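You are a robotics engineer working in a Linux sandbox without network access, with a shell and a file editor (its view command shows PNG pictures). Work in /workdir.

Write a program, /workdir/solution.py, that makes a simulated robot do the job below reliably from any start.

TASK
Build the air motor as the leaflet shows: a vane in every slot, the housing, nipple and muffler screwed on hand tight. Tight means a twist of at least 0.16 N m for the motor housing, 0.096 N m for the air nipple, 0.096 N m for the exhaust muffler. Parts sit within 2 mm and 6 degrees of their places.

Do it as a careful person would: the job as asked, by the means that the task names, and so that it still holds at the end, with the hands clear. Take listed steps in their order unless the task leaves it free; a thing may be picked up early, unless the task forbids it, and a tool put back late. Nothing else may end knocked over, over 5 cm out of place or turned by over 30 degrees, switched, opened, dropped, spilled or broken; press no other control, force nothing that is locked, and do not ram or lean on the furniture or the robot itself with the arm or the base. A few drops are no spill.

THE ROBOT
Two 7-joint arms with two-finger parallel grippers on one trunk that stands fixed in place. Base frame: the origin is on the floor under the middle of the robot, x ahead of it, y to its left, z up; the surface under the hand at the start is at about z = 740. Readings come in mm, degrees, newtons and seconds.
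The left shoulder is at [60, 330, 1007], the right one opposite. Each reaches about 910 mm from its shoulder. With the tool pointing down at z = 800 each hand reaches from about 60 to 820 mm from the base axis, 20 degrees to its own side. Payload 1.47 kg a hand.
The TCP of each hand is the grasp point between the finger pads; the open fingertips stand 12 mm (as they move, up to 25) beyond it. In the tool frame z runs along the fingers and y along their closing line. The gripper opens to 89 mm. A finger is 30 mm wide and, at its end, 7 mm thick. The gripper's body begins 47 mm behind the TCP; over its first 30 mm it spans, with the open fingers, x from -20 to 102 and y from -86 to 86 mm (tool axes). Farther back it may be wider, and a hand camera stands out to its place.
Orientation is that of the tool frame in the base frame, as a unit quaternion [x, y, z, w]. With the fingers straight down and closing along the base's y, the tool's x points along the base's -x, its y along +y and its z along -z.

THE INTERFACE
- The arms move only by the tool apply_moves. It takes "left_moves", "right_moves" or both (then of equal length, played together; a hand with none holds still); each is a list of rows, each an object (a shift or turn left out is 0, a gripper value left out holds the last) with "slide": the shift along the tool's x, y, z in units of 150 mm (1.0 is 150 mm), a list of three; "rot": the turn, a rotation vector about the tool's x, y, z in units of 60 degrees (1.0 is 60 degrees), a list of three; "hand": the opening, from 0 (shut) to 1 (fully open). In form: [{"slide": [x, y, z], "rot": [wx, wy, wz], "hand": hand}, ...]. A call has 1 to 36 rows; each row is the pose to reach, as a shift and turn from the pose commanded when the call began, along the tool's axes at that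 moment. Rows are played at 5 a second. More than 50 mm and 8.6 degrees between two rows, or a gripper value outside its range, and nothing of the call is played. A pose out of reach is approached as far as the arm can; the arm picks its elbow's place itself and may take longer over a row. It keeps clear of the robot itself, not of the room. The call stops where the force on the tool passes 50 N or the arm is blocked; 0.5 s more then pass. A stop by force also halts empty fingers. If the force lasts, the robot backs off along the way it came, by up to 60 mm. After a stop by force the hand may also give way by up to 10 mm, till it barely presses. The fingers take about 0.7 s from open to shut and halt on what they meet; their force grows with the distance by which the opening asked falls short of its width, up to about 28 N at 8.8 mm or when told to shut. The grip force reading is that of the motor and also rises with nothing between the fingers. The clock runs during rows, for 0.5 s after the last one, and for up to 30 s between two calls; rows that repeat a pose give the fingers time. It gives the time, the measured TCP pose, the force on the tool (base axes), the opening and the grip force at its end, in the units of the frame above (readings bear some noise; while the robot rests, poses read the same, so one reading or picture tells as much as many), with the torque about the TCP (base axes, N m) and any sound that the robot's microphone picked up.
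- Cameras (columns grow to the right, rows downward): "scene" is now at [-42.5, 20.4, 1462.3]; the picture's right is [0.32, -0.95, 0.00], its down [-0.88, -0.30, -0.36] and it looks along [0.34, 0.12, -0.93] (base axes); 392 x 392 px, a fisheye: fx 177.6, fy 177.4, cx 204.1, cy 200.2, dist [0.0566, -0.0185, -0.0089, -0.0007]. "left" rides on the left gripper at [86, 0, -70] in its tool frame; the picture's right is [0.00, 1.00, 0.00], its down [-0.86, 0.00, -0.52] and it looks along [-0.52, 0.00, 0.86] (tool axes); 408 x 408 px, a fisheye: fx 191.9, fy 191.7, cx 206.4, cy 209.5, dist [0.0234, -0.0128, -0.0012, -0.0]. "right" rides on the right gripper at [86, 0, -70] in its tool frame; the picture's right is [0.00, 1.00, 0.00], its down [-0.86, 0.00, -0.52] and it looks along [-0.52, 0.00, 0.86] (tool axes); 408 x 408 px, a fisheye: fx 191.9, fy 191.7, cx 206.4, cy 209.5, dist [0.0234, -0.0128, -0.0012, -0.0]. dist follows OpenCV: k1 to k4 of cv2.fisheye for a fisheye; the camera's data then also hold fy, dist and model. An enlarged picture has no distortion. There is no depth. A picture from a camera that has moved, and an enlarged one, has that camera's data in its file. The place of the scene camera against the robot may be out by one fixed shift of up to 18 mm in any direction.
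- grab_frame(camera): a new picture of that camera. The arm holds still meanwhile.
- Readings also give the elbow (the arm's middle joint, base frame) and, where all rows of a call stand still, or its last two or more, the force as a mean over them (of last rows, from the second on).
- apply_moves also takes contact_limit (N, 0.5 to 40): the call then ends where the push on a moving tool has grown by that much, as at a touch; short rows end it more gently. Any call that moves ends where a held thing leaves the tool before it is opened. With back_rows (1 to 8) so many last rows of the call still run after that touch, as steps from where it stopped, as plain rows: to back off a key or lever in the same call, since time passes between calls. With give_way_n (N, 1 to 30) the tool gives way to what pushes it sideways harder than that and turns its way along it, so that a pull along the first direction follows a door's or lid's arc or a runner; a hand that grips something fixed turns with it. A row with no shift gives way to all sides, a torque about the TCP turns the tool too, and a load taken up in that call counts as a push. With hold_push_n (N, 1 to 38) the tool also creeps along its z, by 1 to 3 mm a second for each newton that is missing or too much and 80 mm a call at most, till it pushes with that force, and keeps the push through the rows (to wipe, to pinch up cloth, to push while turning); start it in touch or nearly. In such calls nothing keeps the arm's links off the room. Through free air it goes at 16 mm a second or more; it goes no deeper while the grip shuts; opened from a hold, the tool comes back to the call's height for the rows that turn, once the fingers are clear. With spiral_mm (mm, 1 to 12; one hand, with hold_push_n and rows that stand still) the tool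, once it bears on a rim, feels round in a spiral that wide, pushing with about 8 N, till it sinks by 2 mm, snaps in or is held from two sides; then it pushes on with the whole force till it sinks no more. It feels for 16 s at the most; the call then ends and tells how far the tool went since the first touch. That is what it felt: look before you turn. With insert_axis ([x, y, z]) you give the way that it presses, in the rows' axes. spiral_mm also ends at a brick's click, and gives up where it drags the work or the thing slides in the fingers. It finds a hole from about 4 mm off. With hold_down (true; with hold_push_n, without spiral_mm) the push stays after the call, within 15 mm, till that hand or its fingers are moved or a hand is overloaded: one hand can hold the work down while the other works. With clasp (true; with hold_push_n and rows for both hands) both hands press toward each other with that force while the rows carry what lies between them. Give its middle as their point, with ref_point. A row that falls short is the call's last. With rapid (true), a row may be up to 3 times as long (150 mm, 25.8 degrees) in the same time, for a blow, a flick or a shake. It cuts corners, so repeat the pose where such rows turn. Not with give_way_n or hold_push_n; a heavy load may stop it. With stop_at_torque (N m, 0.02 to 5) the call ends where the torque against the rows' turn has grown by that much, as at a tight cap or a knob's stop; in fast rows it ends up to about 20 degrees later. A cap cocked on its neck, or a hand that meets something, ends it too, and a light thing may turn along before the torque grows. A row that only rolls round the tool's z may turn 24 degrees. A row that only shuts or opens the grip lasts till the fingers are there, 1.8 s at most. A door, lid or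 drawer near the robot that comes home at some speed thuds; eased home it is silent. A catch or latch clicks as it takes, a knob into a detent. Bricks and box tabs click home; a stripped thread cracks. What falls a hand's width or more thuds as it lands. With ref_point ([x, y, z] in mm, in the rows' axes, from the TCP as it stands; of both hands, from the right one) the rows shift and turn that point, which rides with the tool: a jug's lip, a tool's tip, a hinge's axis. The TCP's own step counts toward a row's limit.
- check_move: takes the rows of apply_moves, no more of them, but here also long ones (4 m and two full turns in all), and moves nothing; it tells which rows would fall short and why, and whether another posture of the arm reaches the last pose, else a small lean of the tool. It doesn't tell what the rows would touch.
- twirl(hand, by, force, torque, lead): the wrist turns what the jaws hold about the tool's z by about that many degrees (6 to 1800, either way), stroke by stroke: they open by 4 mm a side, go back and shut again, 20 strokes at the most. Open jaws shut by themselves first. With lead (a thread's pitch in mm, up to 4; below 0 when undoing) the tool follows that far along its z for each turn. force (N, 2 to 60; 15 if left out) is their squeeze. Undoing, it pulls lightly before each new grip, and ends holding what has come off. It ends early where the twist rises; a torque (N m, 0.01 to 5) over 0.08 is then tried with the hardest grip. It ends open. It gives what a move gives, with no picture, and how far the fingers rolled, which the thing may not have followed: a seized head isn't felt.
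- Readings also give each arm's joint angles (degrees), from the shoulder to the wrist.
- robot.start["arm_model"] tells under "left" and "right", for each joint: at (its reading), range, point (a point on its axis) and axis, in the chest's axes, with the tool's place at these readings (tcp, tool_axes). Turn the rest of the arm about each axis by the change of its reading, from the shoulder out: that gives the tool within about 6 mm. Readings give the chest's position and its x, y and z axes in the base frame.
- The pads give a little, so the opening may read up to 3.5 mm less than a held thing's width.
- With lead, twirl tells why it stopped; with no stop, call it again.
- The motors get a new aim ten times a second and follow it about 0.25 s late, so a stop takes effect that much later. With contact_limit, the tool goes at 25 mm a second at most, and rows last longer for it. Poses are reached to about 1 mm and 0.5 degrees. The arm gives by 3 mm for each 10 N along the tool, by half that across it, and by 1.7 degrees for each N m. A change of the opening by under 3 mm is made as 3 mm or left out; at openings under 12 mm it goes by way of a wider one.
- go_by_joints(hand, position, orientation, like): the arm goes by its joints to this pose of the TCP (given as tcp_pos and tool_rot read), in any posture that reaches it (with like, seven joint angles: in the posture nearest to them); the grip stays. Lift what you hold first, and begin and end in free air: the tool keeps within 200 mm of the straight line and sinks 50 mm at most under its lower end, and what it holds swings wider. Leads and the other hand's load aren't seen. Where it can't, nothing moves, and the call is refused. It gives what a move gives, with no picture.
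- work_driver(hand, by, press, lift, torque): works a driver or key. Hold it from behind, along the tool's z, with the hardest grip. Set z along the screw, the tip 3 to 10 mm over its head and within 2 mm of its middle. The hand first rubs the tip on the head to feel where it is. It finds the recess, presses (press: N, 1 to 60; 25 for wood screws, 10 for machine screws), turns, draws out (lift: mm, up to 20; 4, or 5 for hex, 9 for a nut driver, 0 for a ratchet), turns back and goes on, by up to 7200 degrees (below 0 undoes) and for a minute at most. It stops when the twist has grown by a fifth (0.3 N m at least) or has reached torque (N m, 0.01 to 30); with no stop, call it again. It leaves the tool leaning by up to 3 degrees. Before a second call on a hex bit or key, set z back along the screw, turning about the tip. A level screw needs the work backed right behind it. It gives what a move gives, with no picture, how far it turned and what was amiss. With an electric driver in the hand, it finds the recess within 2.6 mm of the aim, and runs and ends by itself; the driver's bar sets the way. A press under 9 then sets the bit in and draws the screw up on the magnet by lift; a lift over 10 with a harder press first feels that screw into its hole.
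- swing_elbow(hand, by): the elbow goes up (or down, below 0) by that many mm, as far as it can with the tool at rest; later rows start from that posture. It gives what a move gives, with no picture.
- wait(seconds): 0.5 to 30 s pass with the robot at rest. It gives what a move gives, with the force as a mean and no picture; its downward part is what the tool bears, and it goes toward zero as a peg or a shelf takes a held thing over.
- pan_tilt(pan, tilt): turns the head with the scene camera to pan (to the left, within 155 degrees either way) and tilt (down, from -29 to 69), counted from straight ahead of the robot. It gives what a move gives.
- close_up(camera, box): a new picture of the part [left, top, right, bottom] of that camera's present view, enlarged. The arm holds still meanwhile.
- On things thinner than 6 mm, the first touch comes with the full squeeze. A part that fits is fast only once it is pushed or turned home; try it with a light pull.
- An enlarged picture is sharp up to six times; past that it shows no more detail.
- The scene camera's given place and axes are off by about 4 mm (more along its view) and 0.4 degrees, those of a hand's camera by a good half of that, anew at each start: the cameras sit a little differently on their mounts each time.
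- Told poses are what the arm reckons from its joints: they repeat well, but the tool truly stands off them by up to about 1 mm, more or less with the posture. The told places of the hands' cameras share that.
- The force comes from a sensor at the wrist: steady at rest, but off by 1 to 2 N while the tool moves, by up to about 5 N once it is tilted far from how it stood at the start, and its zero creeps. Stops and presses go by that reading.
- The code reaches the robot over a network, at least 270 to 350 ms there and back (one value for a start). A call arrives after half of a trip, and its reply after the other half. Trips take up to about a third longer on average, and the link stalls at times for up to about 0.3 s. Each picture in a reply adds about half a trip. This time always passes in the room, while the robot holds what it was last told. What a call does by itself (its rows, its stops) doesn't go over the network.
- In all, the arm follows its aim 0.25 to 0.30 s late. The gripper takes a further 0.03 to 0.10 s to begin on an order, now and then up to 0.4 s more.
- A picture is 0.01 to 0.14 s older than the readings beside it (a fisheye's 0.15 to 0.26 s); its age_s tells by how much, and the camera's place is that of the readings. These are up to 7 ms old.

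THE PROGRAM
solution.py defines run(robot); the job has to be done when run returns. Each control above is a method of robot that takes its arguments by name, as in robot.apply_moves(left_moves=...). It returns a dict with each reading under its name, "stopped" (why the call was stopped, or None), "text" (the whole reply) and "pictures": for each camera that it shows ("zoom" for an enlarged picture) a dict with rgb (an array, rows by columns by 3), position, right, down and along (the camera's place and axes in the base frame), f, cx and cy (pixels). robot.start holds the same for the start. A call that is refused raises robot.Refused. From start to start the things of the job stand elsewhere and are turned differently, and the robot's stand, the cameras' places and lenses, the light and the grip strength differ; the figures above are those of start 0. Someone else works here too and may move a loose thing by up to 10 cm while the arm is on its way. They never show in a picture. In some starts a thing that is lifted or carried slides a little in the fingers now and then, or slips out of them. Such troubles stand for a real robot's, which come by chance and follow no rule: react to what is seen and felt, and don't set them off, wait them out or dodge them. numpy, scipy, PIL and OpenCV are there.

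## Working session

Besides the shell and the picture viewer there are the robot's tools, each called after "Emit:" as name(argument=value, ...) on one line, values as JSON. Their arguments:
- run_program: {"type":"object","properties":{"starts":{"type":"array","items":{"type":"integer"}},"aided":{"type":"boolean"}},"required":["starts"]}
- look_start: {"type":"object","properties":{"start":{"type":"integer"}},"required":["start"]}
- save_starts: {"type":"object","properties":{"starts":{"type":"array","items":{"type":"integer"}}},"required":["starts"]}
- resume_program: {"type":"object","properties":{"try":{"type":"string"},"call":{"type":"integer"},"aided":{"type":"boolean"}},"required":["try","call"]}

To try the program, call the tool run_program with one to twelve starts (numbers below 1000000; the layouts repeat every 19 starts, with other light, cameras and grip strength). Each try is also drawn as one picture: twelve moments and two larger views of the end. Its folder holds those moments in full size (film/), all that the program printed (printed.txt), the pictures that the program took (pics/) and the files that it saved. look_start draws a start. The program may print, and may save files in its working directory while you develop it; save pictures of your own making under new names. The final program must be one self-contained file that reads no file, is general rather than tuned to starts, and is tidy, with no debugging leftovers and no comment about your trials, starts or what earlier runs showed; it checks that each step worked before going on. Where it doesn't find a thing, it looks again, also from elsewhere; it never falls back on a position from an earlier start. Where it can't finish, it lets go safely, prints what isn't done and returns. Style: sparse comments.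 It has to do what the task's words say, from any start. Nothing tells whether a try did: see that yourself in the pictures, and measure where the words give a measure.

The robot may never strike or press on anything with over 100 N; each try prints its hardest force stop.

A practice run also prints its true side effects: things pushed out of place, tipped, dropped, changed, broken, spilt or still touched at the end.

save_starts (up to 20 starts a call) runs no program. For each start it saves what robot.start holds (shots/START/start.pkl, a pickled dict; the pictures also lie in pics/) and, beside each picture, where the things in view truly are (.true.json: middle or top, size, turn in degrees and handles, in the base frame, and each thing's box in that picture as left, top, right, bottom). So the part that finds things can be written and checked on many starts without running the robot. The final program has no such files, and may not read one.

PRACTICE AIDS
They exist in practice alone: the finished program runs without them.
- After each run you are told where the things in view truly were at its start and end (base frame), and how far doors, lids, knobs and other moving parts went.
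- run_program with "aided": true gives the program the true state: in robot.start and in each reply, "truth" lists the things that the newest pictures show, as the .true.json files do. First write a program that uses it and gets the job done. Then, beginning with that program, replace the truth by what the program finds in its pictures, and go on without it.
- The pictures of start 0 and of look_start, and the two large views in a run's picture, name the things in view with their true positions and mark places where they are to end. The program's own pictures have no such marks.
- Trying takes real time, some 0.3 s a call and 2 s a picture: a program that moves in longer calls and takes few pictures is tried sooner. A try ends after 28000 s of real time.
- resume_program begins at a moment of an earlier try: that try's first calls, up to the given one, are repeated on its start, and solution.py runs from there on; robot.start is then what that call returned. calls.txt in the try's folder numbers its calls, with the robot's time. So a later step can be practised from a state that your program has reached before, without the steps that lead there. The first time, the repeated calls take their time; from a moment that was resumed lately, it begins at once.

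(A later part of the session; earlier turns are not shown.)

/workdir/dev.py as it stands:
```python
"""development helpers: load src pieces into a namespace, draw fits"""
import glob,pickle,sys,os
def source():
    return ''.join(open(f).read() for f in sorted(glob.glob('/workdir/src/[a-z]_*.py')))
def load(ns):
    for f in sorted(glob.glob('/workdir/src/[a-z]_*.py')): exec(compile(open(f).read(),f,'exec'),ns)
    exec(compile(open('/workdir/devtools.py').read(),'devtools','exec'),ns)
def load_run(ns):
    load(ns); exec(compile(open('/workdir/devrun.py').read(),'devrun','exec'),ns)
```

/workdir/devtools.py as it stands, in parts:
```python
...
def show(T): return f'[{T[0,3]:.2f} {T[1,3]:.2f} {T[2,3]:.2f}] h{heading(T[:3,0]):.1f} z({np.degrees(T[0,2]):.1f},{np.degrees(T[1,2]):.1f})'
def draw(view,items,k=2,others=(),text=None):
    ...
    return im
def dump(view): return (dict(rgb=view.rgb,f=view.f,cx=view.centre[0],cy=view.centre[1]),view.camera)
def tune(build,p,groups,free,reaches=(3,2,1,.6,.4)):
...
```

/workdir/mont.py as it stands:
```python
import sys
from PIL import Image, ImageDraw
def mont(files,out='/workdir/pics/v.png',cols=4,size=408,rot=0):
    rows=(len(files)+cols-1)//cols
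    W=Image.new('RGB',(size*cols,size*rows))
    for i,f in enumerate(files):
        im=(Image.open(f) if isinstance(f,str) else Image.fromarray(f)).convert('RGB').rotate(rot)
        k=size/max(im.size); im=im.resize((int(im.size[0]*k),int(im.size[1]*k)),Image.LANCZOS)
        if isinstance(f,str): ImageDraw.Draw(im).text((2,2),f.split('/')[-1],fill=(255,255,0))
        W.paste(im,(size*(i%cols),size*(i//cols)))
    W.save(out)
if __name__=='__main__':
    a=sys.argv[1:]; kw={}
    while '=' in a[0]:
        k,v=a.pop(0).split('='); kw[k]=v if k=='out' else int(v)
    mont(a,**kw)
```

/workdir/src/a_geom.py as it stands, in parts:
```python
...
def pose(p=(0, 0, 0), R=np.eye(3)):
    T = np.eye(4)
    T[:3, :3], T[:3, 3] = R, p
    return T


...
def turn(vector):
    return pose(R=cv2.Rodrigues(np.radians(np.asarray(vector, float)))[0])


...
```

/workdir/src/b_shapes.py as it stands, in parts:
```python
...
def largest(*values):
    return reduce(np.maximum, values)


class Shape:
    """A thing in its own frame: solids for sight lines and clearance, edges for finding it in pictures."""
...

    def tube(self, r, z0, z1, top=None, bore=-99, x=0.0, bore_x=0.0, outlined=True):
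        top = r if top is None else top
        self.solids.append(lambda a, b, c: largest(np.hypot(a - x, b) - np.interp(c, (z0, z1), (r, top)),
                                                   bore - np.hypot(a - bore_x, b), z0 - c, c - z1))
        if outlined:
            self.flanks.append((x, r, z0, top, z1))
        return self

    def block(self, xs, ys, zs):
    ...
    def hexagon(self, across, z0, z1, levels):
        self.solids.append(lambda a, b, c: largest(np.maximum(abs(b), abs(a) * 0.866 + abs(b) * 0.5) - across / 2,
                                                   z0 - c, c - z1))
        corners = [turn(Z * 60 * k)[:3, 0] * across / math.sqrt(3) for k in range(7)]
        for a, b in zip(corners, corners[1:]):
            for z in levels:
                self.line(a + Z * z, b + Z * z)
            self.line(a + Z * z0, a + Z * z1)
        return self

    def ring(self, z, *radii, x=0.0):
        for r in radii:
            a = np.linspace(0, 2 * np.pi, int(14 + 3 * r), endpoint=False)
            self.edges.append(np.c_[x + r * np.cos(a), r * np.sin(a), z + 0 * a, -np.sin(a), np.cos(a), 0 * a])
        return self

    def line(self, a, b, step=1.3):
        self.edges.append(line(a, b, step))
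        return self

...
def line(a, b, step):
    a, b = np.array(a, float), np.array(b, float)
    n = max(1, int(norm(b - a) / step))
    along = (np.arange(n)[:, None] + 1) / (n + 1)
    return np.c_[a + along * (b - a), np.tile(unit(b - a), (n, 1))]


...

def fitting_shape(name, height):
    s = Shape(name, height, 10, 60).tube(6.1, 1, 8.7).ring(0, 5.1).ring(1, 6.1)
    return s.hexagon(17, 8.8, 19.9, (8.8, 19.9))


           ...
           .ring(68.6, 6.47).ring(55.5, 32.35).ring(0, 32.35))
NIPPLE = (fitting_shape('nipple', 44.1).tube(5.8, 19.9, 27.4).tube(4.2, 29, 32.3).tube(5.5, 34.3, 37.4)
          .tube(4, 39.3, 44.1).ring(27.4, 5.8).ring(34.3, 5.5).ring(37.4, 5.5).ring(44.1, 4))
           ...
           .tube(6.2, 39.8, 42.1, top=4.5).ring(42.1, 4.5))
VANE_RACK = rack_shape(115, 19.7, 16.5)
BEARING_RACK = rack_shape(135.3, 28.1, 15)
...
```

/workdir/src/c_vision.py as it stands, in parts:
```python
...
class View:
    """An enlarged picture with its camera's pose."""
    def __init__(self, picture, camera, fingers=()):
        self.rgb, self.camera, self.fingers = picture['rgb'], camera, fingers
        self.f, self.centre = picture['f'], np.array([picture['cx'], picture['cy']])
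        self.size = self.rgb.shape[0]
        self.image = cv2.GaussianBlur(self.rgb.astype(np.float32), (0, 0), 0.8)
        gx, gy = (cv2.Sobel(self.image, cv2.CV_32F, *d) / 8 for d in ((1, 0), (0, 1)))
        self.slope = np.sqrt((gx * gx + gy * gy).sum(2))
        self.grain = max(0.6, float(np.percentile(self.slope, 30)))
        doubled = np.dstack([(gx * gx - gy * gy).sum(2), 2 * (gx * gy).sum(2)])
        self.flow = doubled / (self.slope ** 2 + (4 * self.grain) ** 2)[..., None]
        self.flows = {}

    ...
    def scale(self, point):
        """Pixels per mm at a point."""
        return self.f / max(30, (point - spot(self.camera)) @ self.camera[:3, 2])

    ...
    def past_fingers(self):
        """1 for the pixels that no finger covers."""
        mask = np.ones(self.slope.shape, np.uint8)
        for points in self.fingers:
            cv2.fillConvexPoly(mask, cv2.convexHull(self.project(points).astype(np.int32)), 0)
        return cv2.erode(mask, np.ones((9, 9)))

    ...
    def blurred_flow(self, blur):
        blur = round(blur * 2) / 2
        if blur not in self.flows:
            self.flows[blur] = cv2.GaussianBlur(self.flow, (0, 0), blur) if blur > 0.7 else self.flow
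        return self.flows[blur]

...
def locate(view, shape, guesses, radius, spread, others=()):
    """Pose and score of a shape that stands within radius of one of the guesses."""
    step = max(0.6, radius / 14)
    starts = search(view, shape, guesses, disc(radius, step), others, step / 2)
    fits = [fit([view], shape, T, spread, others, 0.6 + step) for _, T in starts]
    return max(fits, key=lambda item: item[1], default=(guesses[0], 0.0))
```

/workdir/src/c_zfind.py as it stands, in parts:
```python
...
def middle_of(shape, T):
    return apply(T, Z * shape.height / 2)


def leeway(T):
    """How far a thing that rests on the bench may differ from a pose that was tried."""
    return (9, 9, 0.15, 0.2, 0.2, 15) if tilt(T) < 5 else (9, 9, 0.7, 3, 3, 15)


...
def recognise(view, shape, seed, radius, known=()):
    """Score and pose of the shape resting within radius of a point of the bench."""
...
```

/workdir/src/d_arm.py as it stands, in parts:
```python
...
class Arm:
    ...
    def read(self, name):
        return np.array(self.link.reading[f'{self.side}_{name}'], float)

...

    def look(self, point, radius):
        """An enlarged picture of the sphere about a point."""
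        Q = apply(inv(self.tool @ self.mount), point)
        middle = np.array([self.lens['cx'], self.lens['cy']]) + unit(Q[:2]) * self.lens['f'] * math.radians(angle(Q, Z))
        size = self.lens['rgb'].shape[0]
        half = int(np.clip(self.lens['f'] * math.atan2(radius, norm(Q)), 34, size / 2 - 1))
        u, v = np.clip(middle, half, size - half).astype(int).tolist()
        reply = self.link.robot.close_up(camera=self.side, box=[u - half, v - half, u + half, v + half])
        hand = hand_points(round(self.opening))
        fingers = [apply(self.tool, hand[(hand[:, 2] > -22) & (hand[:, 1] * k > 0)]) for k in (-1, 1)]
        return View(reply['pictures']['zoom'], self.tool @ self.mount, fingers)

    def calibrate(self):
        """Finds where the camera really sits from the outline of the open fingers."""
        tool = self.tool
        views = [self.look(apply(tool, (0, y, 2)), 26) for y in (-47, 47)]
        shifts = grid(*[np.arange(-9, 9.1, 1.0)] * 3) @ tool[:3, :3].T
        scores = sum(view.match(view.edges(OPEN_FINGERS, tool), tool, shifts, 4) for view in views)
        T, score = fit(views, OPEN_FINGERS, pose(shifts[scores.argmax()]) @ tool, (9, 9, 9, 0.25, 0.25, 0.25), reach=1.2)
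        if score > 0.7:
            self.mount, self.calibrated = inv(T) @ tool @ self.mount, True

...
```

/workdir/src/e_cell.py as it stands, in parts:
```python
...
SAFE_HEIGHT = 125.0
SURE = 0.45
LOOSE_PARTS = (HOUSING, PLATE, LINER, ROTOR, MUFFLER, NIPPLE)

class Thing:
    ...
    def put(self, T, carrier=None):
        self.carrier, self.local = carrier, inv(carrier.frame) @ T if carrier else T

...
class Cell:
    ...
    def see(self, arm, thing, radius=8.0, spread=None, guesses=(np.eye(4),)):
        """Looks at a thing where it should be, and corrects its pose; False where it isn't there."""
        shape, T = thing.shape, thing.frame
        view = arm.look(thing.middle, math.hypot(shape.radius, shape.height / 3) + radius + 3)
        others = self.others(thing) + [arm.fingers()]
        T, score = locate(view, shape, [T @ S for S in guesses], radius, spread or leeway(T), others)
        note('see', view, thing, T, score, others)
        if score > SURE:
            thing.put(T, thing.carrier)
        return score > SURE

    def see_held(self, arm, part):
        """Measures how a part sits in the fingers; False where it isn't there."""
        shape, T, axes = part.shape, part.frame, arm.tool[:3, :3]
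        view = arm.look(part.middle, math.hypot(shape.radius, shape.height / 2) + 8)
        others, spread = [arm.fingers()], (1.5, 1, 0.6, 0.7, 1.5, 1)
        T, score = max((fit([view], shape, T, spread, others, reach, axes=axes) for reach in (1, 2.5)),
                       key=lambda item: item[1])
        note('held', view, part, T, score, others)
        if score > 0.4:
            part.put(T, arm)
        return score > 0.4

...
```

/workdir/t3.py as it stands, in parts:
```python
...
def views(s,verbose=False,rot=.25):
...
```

View /workdir/pics/v.png

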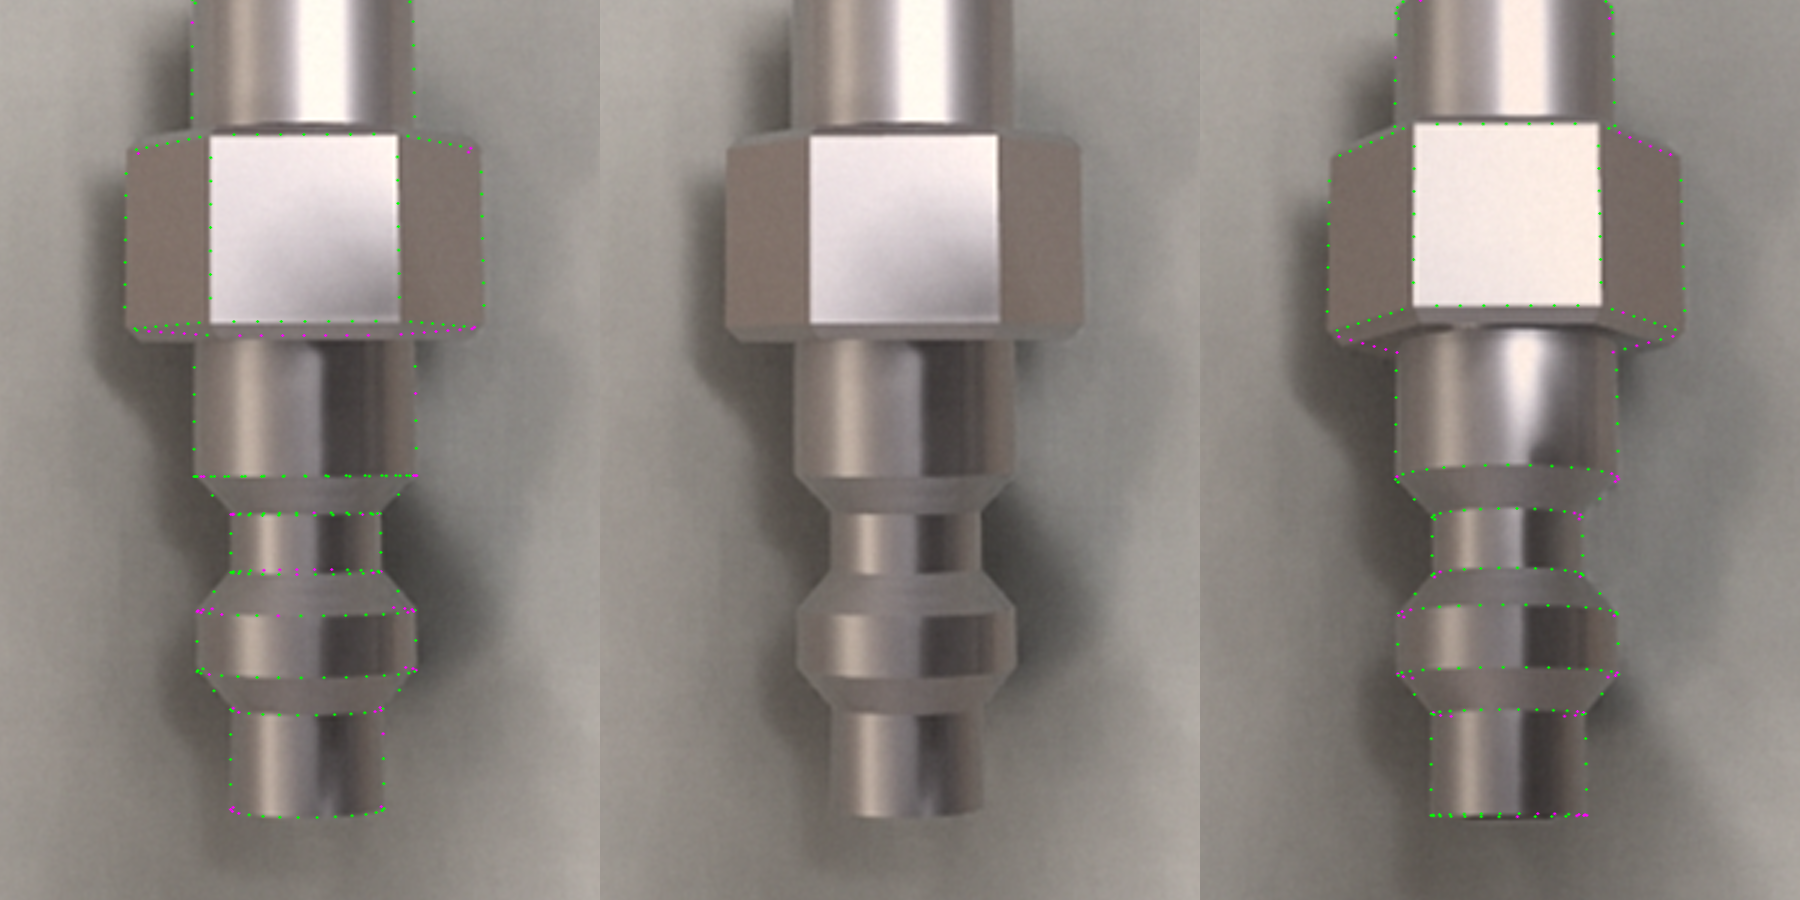

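```bash
cd /workdir && python3 - <<'EOF'
import re
s=open('src/b_shapes.py').read()
s=s.replace('''    def tube(self, r, z0, z1, top=None, bore=-99, x=0.0, bore_x=0.0, outlined=True):
        top = r if top is None else top
        self.solids.append(lambda a, b, c: largest(np.hypot(a - x, b) - np.interp(c, (z0, z1), (r, top)),
                                                   bore - np.hypot(a - bore_x, b), z0 - c, c - z1))
        if outlined:
            self.flanks.append((x, r, z0, top, z1))
        return self
''','''    def tube(self, r, z0, z1, bore=-99, x=0.0, bore_x=0.0, outlined=True):
        self.solids.append(lambda a, b, c: largest(np.hypot(a - x, b) - r, bore - np.hypot(a - bore_x, b), z0 - c, c - z1))
        if outlined:
            self.flanks.append((x, r, z0, r, z1))
        return self

    def lathe(self, *profile):
        radii, levels = zip(*profile)
        self.solids.append(lambda a, b, c: largest(np.hypot(a, b) - np.interp(c, levels, radii), levels[0] - c, c - levels[-1]))
        self.flanks += [(0, *low, *high) for low, high in zip(profile, profile[1:])]
        for r, z in profile:
            self.ring(z, r)
        return self
''')
s=s.replace('''            self.line(a + Z * z0, a + Z * z1)
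''','''            self.line(a + Z * z0, a + Z * z1)
''')
s=s.replace('''def fitting_shape(name, height):
    s = Shape(name, height, 10, 60).tube(6.1, 1, 8.7).ring(0, 5.1).ring(1, 6.1)
    return s.hexagon(17, 8.8, 19.9, (8.8, 19.9))
''','''def fitting_shape(name, *top):
    s = Shape(name, top[-1][1], 10, 60).lathe((5.1, 0), (6.2, 1.2), (6.2, 12), *top)
    return s.hexagon(17.05, 9.4, 19.6, (9.67, 19.35))
''')
a=s.index("NIPPLE = (fitting"); b=s.index("VANE_RACK = ")
s=s[:a]+'''NIPPLE = fitting_shape('nipple', (6, 16), (6, 27.1), (4, 29.1), (4, 32.1), (5.85, 34.1), (5.85, 37.1), (4, 39.1), (4, 44.1))
MUFFLER = fitting_shape('muffler', (8, 16), (6.2, 39.8), (4.5, 42.1))
'''+s[b:]
open('src/b_shapes.py','w').write(s)
EOF
cat > t10.py <<'EOF'
import dev; dev.load(globals())
from mont import mont
import sys
for sh in(NIPPLE,MUFFLER):
  V=[v for r in('010','016','017') for v in pickle.load(open(f'runs/{r}_start8/views.pkl','rb')) if v[2]==sh.name]
  ims=[]
  for v in V:
    view=View(*v[3]); seed=np.r_[middle_of(sh,v[5])[:2],740]
    sc,T=recognise(view,sh,seed,22); 
    F=pose(middle_of(sh,T))@turn(Z*180)@pose(-middle_of(sh,T))@T
    print(sh.name,v[0],f'{view.scale(seed):.1f} {sc:.2f}',middle_of(sh,T),show(T),f'flipped {locate(view,sh,[F],8,leeway(F))[1]:.2f}')
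    if sh is MUFFLER: ims.append(draw(view,[(sh,T)],3))
mont(ims,cols=2,size=800)
EOF
python3 t10.py
```

```text
nipple 14 2.1 0.25 [265.56 555.76 748.46] [247.52 543.08 748.46] h125.1 z(46.9,33.0) flipped 0.17
nipple 15 3.1 0.32 [529.39 390.96 748.51] [508.13 396.77 747.96] h75.5 z(55.3,-15.1) flipped 0.13
nipple 16 2.4 0.11 [242.99 376.61 748.5 ] [263.44 368.36 748.77] h-112.4 z(-53.1,21.4) flipped 0.05
nipple 24 2.1 0.20 [253.22 309.42 748.48] [269.26 294.29 748.31] h-133.1 z(-41.7,39.3) flipped 0.18
nipple 25 1.1 0.46 [ 358.94 -122.01  748.48] [376.35 -108.48 748.62] h-52.1 z(-45.2,-35.2) flipped 0.25
nipple 26 2.2 0.26 [531.14 399.44 748.53] [509.17 397.60 748.90] h94.3 z(57.1,4.8) flipped 0.08
nipple 35 3.1 0.25 [ 449.38 -398.63  748.53] [471.27 -401.28 748.46] h-96.8 z(-56.9,6.9) flipped 0.17
nipple 36 2.0 0.23 [ 254.95 -504.16  748.5 ] [264.57 -484.32 748.36] h-25.6 z(-25.0,-51.6) flipped 0.16
nipple 37 2.2 0.16 [ 650.83 -504.96  748.51] [655.07 -483.33 748.46] h-11.1 z(-11.0,-56.2) flipped 0.12
nipple 41 3.0 0.56 [ 358.37 -123.62  748.49] [375.80 -110.12 748.51] h-52.2 z(-45.3,-35.1) flipped 0.20
nipple 42 2.1 0.26 [ 255.25 -260.26  748.48] [271.02 -244.85 748.45] h-45.6 z(-41.0,-40.1) flipped 0.21
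nipple 43 1.8 0.20 [ 279.65 -365.94  748.5 ] [285.62 -344.72 747.99] h-14.9 z(-15.5,-55.1) flipped 0.16
nipple 47 2.8 0.56 [ 358.15 -124.59  748.53] [375.58 -111.09 748.39] h-52.2 z(-45.3,-35.1) flipped 0.20
nipple 48 1.7 0.20 [ 636.04 -190.64  748.5 ] [639.55 -212.41 748.19] h-170.8 z(-9.1,56.6) flipped 0.12
nipple 49 2.2 0.31 [ 413.68 -232.77  748.53] [432.51 -221.31 748.92] h-58.7 z(-48.9,-29.8) flipped 0.16
nipple 53 3.3 0.45 [ 358.2  -123.84  748.47] [375.62 -110.32 748.35] h-52.2 z(-45.3,-35.1) flipped 0.12
nipple 443 5.8 0.21 [ 340.11 -118.21  748.42] [328.52 -99.48 749.53] h30.1 z(30.1,-48.7) flipped 0.20
nipple 443 5.8 0.20 [ 339.86 -118.94  748.5 ] [327.96 -100.38 748.63] h32.5 z(30.9,-48.2) flipped 0.11
muffler 13 3.2 0.32 [520.09 396.94 748.16] [506.90 413.11 750.88] h39.1 z(35.9,-44.0) flipped 0.24
muffler 22 2.2 0.32 [533.97 385.96 748.2 ] [517.60 373.07 751.18] h128.2 z(44.6,35.1) flipped 0.19
muffler 23 1.0 0.40 [ 511.28 -114.88  748.24] [511.40 -93.94 750.34] h-0.2 z(-0.3,-57.0) flipped 0.26
muffler 34 3.0 0.61 [ 414.79 -230.2   748.25] [431.94 -218.16 750.24] h-54.9 z(-46.7,-32.8) flipped 0.28
```

View /workdir/pics/v.png

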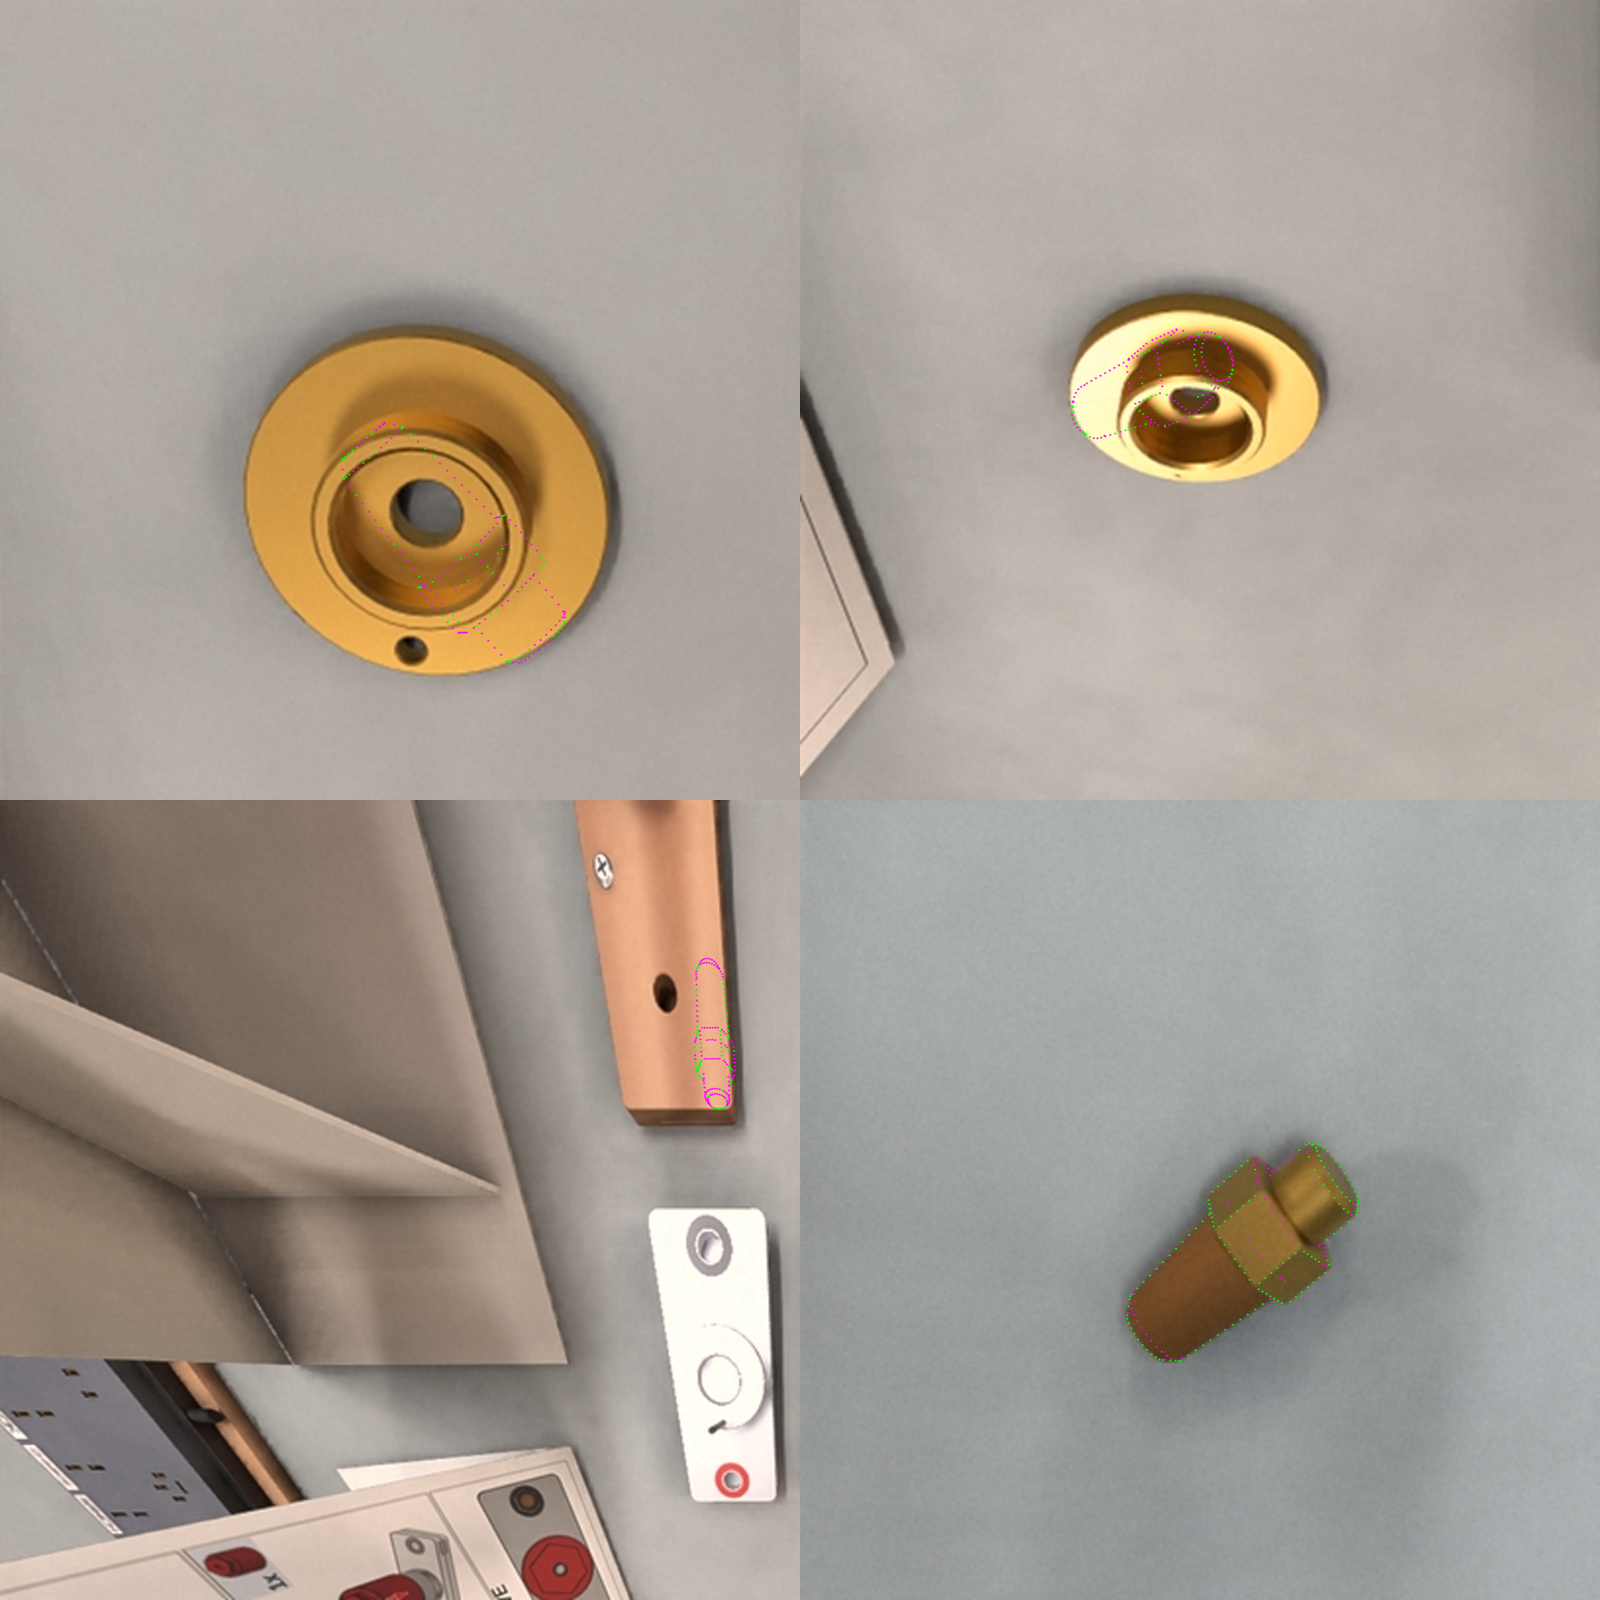

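```bash
cd /workdir && python3 - <<'EOF'
s=open('src/b_shapes.py').read()
s=s.replace('''.lathe((5.1, 0), (6.2, 1.2), (6.2, 12), *top)
    return s.hexagon(17.05, 9.4, 19.6, (9.67, 19.35))''','''.lathe((5.1, 0), (6.2, 1.2), (6.2, 8.8)).lathe(*top)
    return s.hexagon(17.05, 8.8, 20.1, (9.67, 19.35))''')
s=s.replace("(6, 16), (6, 27.1)","(6, 20.1), (6, 27.1)").replace("(8, 16), (6.2, 39.8)","(7.75, 20.1), (6.2, 39.8)")
open('src/b_shapes.py','w').write(s)
s=open('src/c_vision.py').read()
s=s.replace('''        blur = round(blur * 2) / 2
        if blur not in self.flows:
            self.flows[blur] = cv2.GaussianBlur(self.flow, (0, 0), blur) if blur > 0.7 else self.flow
        return self.flows[blur]''','''        blur = round(blur * 2) / 2
        if blur not in self.flows:
            self.flows[blur] = cv2.GaussianBlur(self.flow * self.past_fingers[..., None], (0, 0), blur)
        return self.flows[blur]''').replace("self.flows = {}","self.flows = {0: self.flow}")
open('src/c_vision.py','w').write(s)
s=open('src/d_arm.py').read()
s=s.replace("def look(self, point, radius):","def look(self, point, radius, masked=(-1, 1)):").replace("(hand[:, 1] * k > 0)]) for k in (-1, 1)]","(hand[:, 1] * k > 0)]) for k in masked]").replace("(0, y, 2)), 26) for","(0, y, 2)), 26, ()) for")
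open('src/d_arm.py','w').write(s)
s=open('src/e_cell.py').read()
s=s.replace("SURE = 0.45\n","")
s=s.replace('''        if score > SURE:
            thing.put(T, thing.carrier)
        return score > SURE''','''        if score > sure(shape):
            thing.put(T, thing.carrier)
        return score > sure(shape)''').replace("if score > 0.4:","if score > sure(shape) - 0.1:").replace("return score > 0.4","return score > sure(shape) - 0.1").replace("if score > SURE:","if score > sure(shape):")
open('src/e_cell.py','w').write(s)
s=open('src/c_zfind.py').read()
s=s.replace('''def leeway(T):''','''def sure(shape):
    """The score from which a fit is believed; the nipple is nearly as grey as the bench."""
    return 0.36 if shape is NIPPLE else 0.45


def leeway(T):''')
open('src/c_zfind.py','w').write(s)
EOF
python3 t10.py | awk '$4>0.3'; cat devtools.py | head -0; sed -i 's/^def dump(view): return (dict(rgb=view.rgb,f=view.f,cx=view.centre\[0\],cy=view.centre\[1\]),view.camera)/def dump(view): return (dict(rgb=view.rgb,f=view.f,cx=view.centre[0],cy=view.centre[1]),view.camera,[f.astype(np.float32) for f in view.fingers])/' devtools.py
```

```text
nipple 25 1.1 0.48 [ 358.96 -121.98  748.48] [376.36 -108.44 748.53] h-52.1 z(-45.2,-35.2) flipped 0.31
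nipple 41 3.0 0.54 [ 358.37 -123.62  748.48] [375.79 -110.11 748.50] h-52.2 z(-45.3,-35.1) flipped 0.15
nipple 47 2.8 0.56 [ 358.15 -124.6   748.51] [375.62 -111.15 748.32] h-52.4 z(-45.4,-35.0) flipped 0.20
nipple 49 2.2 0.31 [ 413.6  -232.75  748.53] [432.55 -221.48 748.75] h-59.3 z(-49.2,-29.3) flipped 0.21
nipple 53 3.3 0.45 [ 358.19 -123.87  748.46] [375.61 -110.35 748.21] h-52.2 z(-45.3,-35.1) flipped 0.11
muffler 13 3.2 0.36 [538.2  385.16 748.18] [558.19 378.87 750.15] h-107.5 z(-54.4,17.1) flipped 0.15
muffler 22 2.2 0.31 [533.93 385.85 748.2 ] [517.57 372.93 751.12] h128.3 z(44.5,35.2) flipped 0.19
muffler 23 1.0 0.40 [ 511.25 -114.77  748.23] [511.50 -93.82 750.31] h-0.6 z(-0.7,-57.0) flipped 0.29
muffler 34 3.0 0.59 [ 414.76 -230.2   748.21] [431.91 -218.14 750.08] h-54.9 z(-46.7,-32.8) flipped 0.31
```

Emit:
resume_program(try="015_start8", call=439)

```text
start 8: the program ran to its end; ended at 836 s after 63 calls; force stops 0; side effects: none; picture: runs/018_start8/film.png
truly, at the start (base frame, mm): motor bearing middle [530.0, -183.0, 768.0], turned -90.0 degrees; motor bearing middle [530.0, -239.0, 768.0], turned -90.0 degrees; cylinder liner middle [400.0, 82.0, 758.0], turned 161.0 degrees; slotted rotor middle [463.0, -401.0, 780.0], turned -23.0 degrees; rotor vane middle [410.0, 365.0, 762.0], turned 0.0 degrees; rotor vane middle [410.0, 329.0, 762.0], turned 0.0 degrees; rotor vane middle [410.0, 293.0, 762.0], turned 0.0 degrees; rotor vane middle [410.0, 257.0, 762.0], turned 0.0 degrees; rotor vane middle [410.0, 221.0, 762.0], turned 0.0 degrees; rotor vane middle [410.0, 185.0, 762.0], turned 0.0 degrees; end plate middle [524.0, 392.0, 747.0], turned -101.0 degrees; motor housing middle [357.0, -31.0, 774.0],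 turned -127.0 degrees; air nipple middle [358.0, -123.0, 748.0], turned -52.0 degrees; exhaust muffler middle [414.0, -228.0, 748.0], turned -55.0 degrees; motor manifold middle [520.0, 30.0, 777.0], turned -90.0 degrees; fuse leaflet middle [726.0, -190.0, 873.0], turned 90.0 degrees
truly, at the end (base frame, mm): slotted rotor middle [519.0, 30.0, 806.0], turned -42.0 degrees; motor housing middle [519.0, 31.0, 797.0], turned -149.0 degrees; air nipple middle [534.0, 95.0, 779.0], turned 47.0 degrees; exhaust muffler middle [504.0, -34.0, 778.0], turned 122.0 degrees; motor manifold middle [519.0, 31.0, 777.0], turned -103.0 degrees; fuse leaflet middle [726.0, -190.0, 873.0], turned 90.0 degrees; filter lid middle [395.0, 700.0, 754.0], turned -90.0 degrees; oil dipstick middle [535.0, 682.0, 785.0], turned -90.0 degrees; motor leaflet middle [722.0, 291.0, 873.0], turned -85.0 degrees; acorn nut middle [465.0, 735.0, 750.0], turned -90.0 degrees; filter element middle [395.0, 780.0, 751.0], turned -90.0 degrees
,-0.1) d [ 0.23 -0.34  0.  ] r [-0.  0. -0.]
[457 756s] align off [ 0.49  0.57 -0.16] [-0.3  0.  -0.1] F [0.4 0.1 0.1] 0.57 
[462 764s] lower off [-0.41  0.35  1.64] [-0.1  0.4 -0. ] F [0.1 0.2 0.5] [66.29  0.75 17.55] stopped in row 9 (left hand): the force on the tool changed by as much as was asked; the commanded pose now lies on the row's line, as far along as the tool got
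[462 764s] STATE lowered
[463 764s] held nipple 0.47 [533.57 95.99 757.28] h46.9 z(0.3,-0.3) d [ 0.02 -0.    0.11] r [-0.1  0.2  0.3]
[466 768s] see manifold 0.92 [519.33 31.33 739.74] h77.3 z(-0.0,-0.1) d [-0.24  0.19  0.01] r [-0.   0.   0.1]
[467 768s] see nipple 0.76 [533.61 96.26 757.64] h47.1 z(-0.1,-0.0) d [66.5   0.33 17.83] r [-0.  -0.1 -0.2]
[467 768s] STATE nipple
[467 768s] plan muffler right [401.90 -239.27 769.62] h-144.9 z(23.9,16.8) [486.23 -44.82 793.53] h31.9 z(42.1,26.3)
[473 791s] see muffler 0.65 [432.54 -215.75 750.77] h-55.0 z(-46.7,-32.7) d [0.29 2.16 2.61] r [ 3.2 -4.1 -0.1]
[476 796s] down off [-0.23 -0.11 -0.22] [-0.1 -0.   0.1] F [ 0.5 -0.2 -0.5] 
[477 798s] grip off [-0.03 -0.01  0.28] [ 0.1 -0.1  0.1] F [1.2 0.2 1.6] 14.4 
[481 810s] held muffler 0.48 [506.71 -33.01 789.34] h122.0 z(-1.9,-1.6) d [-0.18  0.    0.36] r [-0.   2.6  0.2]
[482 810s] see manifold 0.90 [517.65 31.03 739.59] h77.4 z(-0.0,-0.0) d [-1.68 -0.3  -0.15] r [-0.  0.  0.]
[482 810s] align off [ 2.27 -0.36 -1.27] [ 1.6 -1.9 -0.3] F [ 0.4  0.  -0.9] 3.58 
[485 814s] see manifold 0.91 [518.23 31.03 739.59] h77.2 z(0.0,0.0) d [ 0.58 -0.01 -0.  ] r [-0.   0.  -0.2]
[485 814s] align off [-0.97 -0.3   0.3 ] [0.1 0.2 0.2] F [ 0.4 -0.1 -1. ] 1.17 
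[490 820s] see manifold 0.92 [518.01 30.98 739.34] h77.2 z(0.0,0.0) d [-0.22 -0.04 -0.25] r [-0.  0.  0.]
[490 820s] align off [-0.64  0.12 -0.01] [ 0.2 -0.2 -0.2] F [ 0.1 -0.3 -0.8] 0.47 
[492 822s] see manifold 0.90 [517.71 31.11 739.63] h77.6 z(0.0,0.0) d [-0.3   0.13  0.28] r [ 0.  -0.   0.4]
[492 822s] align off [ 0.   -0.63 -0.28] [ 0.1 -0.2 -0.1] F [ 0.5 -0.1 -1. ] 0.62 
[497 831s] lower off [ 0.01 -0.23  0.92] [-0.   0.3 -0.3] F [ 0.4 -0.3  2. ] [-66.52   0.03  16.82] 
[497 831s] STATE lowered
[498 831s] held muffler 0.43 [503.36 -33.94 756.55] h122.4 z(0.7,0.3) d [0.08 0.03 0.01] r [ 0.  -0.4 -0. ]
[501 835s] see manifold 0.94 [518.06 31.04 739.63] h77.1 z(0.0,0.0) d [ 0.36 -0.07  0.  ] r [ 0.  -0.  -0.5]
[502 835s] see muffler 0.60 [503.40 -33.63 757.98] h123.0 z(-0.6,-0.4) d [-66.33  -0.1   18.32] r [ 0.5 -0.7  0.8]
[502 835s] STATE muffler
```

```bash
cd /workdir && head -20 runs/018_start8/printed.txt; python3 mont.py cols=4 size=450 $(ls runs/018_start8/o*.jpg | sed -n '1,3p;6,11p;15,17p')
```

```text
[439 716s] plan nipple left [344.68 -134.14 767.70] h38.0 z(36.1,28.2) [520.34 108.05 796.49] h137.0 z(25.2,-23.5)
[443 732s] see nipple 0.57 [375.49 -109.48 748.47] h-52.2 z(-45.3,-35.1) d [-0.15  0.48 -0.03] r [-0.5  0.2 -0.2]
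[446 737s] down off [-0.32 -0.17 -0.26] [ 0.3  0.1 -0. ] F [0.5 0.  0.5] 
[448 740s] grip off [-0.32 -0.17 -0.06] [-0.2 -0.  -0. ] F [0.2 0.1 0.2] 12.0 
[451 749s] held nipple 0.51 [534.46 95.25 789.59] h47.1 z(0.2,-0.2) d [ 0.12 -0.02  0.32] r [ 0.1  0.1 -0.1]
[452 749s] see manifold 0.92 [519.15 31.72 739.49] h77.3 z(-0.0,-0.1) d [-0.35  1.22 -0.71] r [ 0.1 -0.   0.3]
[452 749s] align off [ 0.9  -1.03  0.12] [ 0.2  0.2 -0.1] F [ 0.4 -0.4  0.3] 1.19 
[455 753s] see manifold 0.91 [519.34 31.48 739.73] h77.2 z(-0.0,-0.1) d [ 0.19 -0.24  0.23] r [ 0. -0. -0.]
[455 753s] align off [-0.59  0.16 -0.16] [ 0.2  0.1 -0. ] F [0.3 0.  0.2] 0.73 
[457 756s] see manifold 0.86 [519.57 31.14 739.73] h77.2 z(-0.0,-0.1) d [ 0.23 -0.34  0.  ] r [-0.  0. -0.]
[457 756s] align off [ 0.49  0.57 -0.16] [-0.3  0.  -0.1] F [0.4 0.1 0.1] 0.57 
[462 764s] lower off [-0.41  0.35  1.64] [-0.1  0.4 -0. ] F [0.1 0.2 0.5] [66.29  0.75 17.55] stopped in row 9 (left hand): the force on the tool changed by as much as was asked; the commanded pose now lies on the row's line, as far along as the tool got
[462 764s] STATE lowered
[463 764s] held nipple 0.47 [533.57 95.99 757.28] h46.9 z(0.3,-0.3) d [ 0.02 -0.    0.11] r [-0.1  0.2  0.3]
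[466 768s] see manifold 0.92 [519.33 31.33 739.74] h77.3 z(-0.0,-0.1) d [-0.24  0.19  0.01] r [-0.   0.   0.1]
[467 768s] see nipple 0.76 [533.61 96.26 757.64] h47.1 z(-0.1,-0.0) d [66.5   0.33 17.83] r [-0.  -0.1 -0.2]
[467 768s] STATE nipple
[467 768s] plan muffler right [401.90 -239.27 769.62] h-144.9 z(23.9,16.8) [486.23 -44.82 793.53] h31.9 z(42.1,26.3)
[473 791s] see muffler 0.65 [432.54 -215.75 750.77] h-55.0 z(-46.7,-32.7) d [0.29 2.16 2.61] r [ 3.2 -4.1 -0.1]
[476 796s] down off [-0.23 -0.11 -0.22] [-0.1 -0.   0.1] F [ 0.5 -0.2 -0.5] 
```

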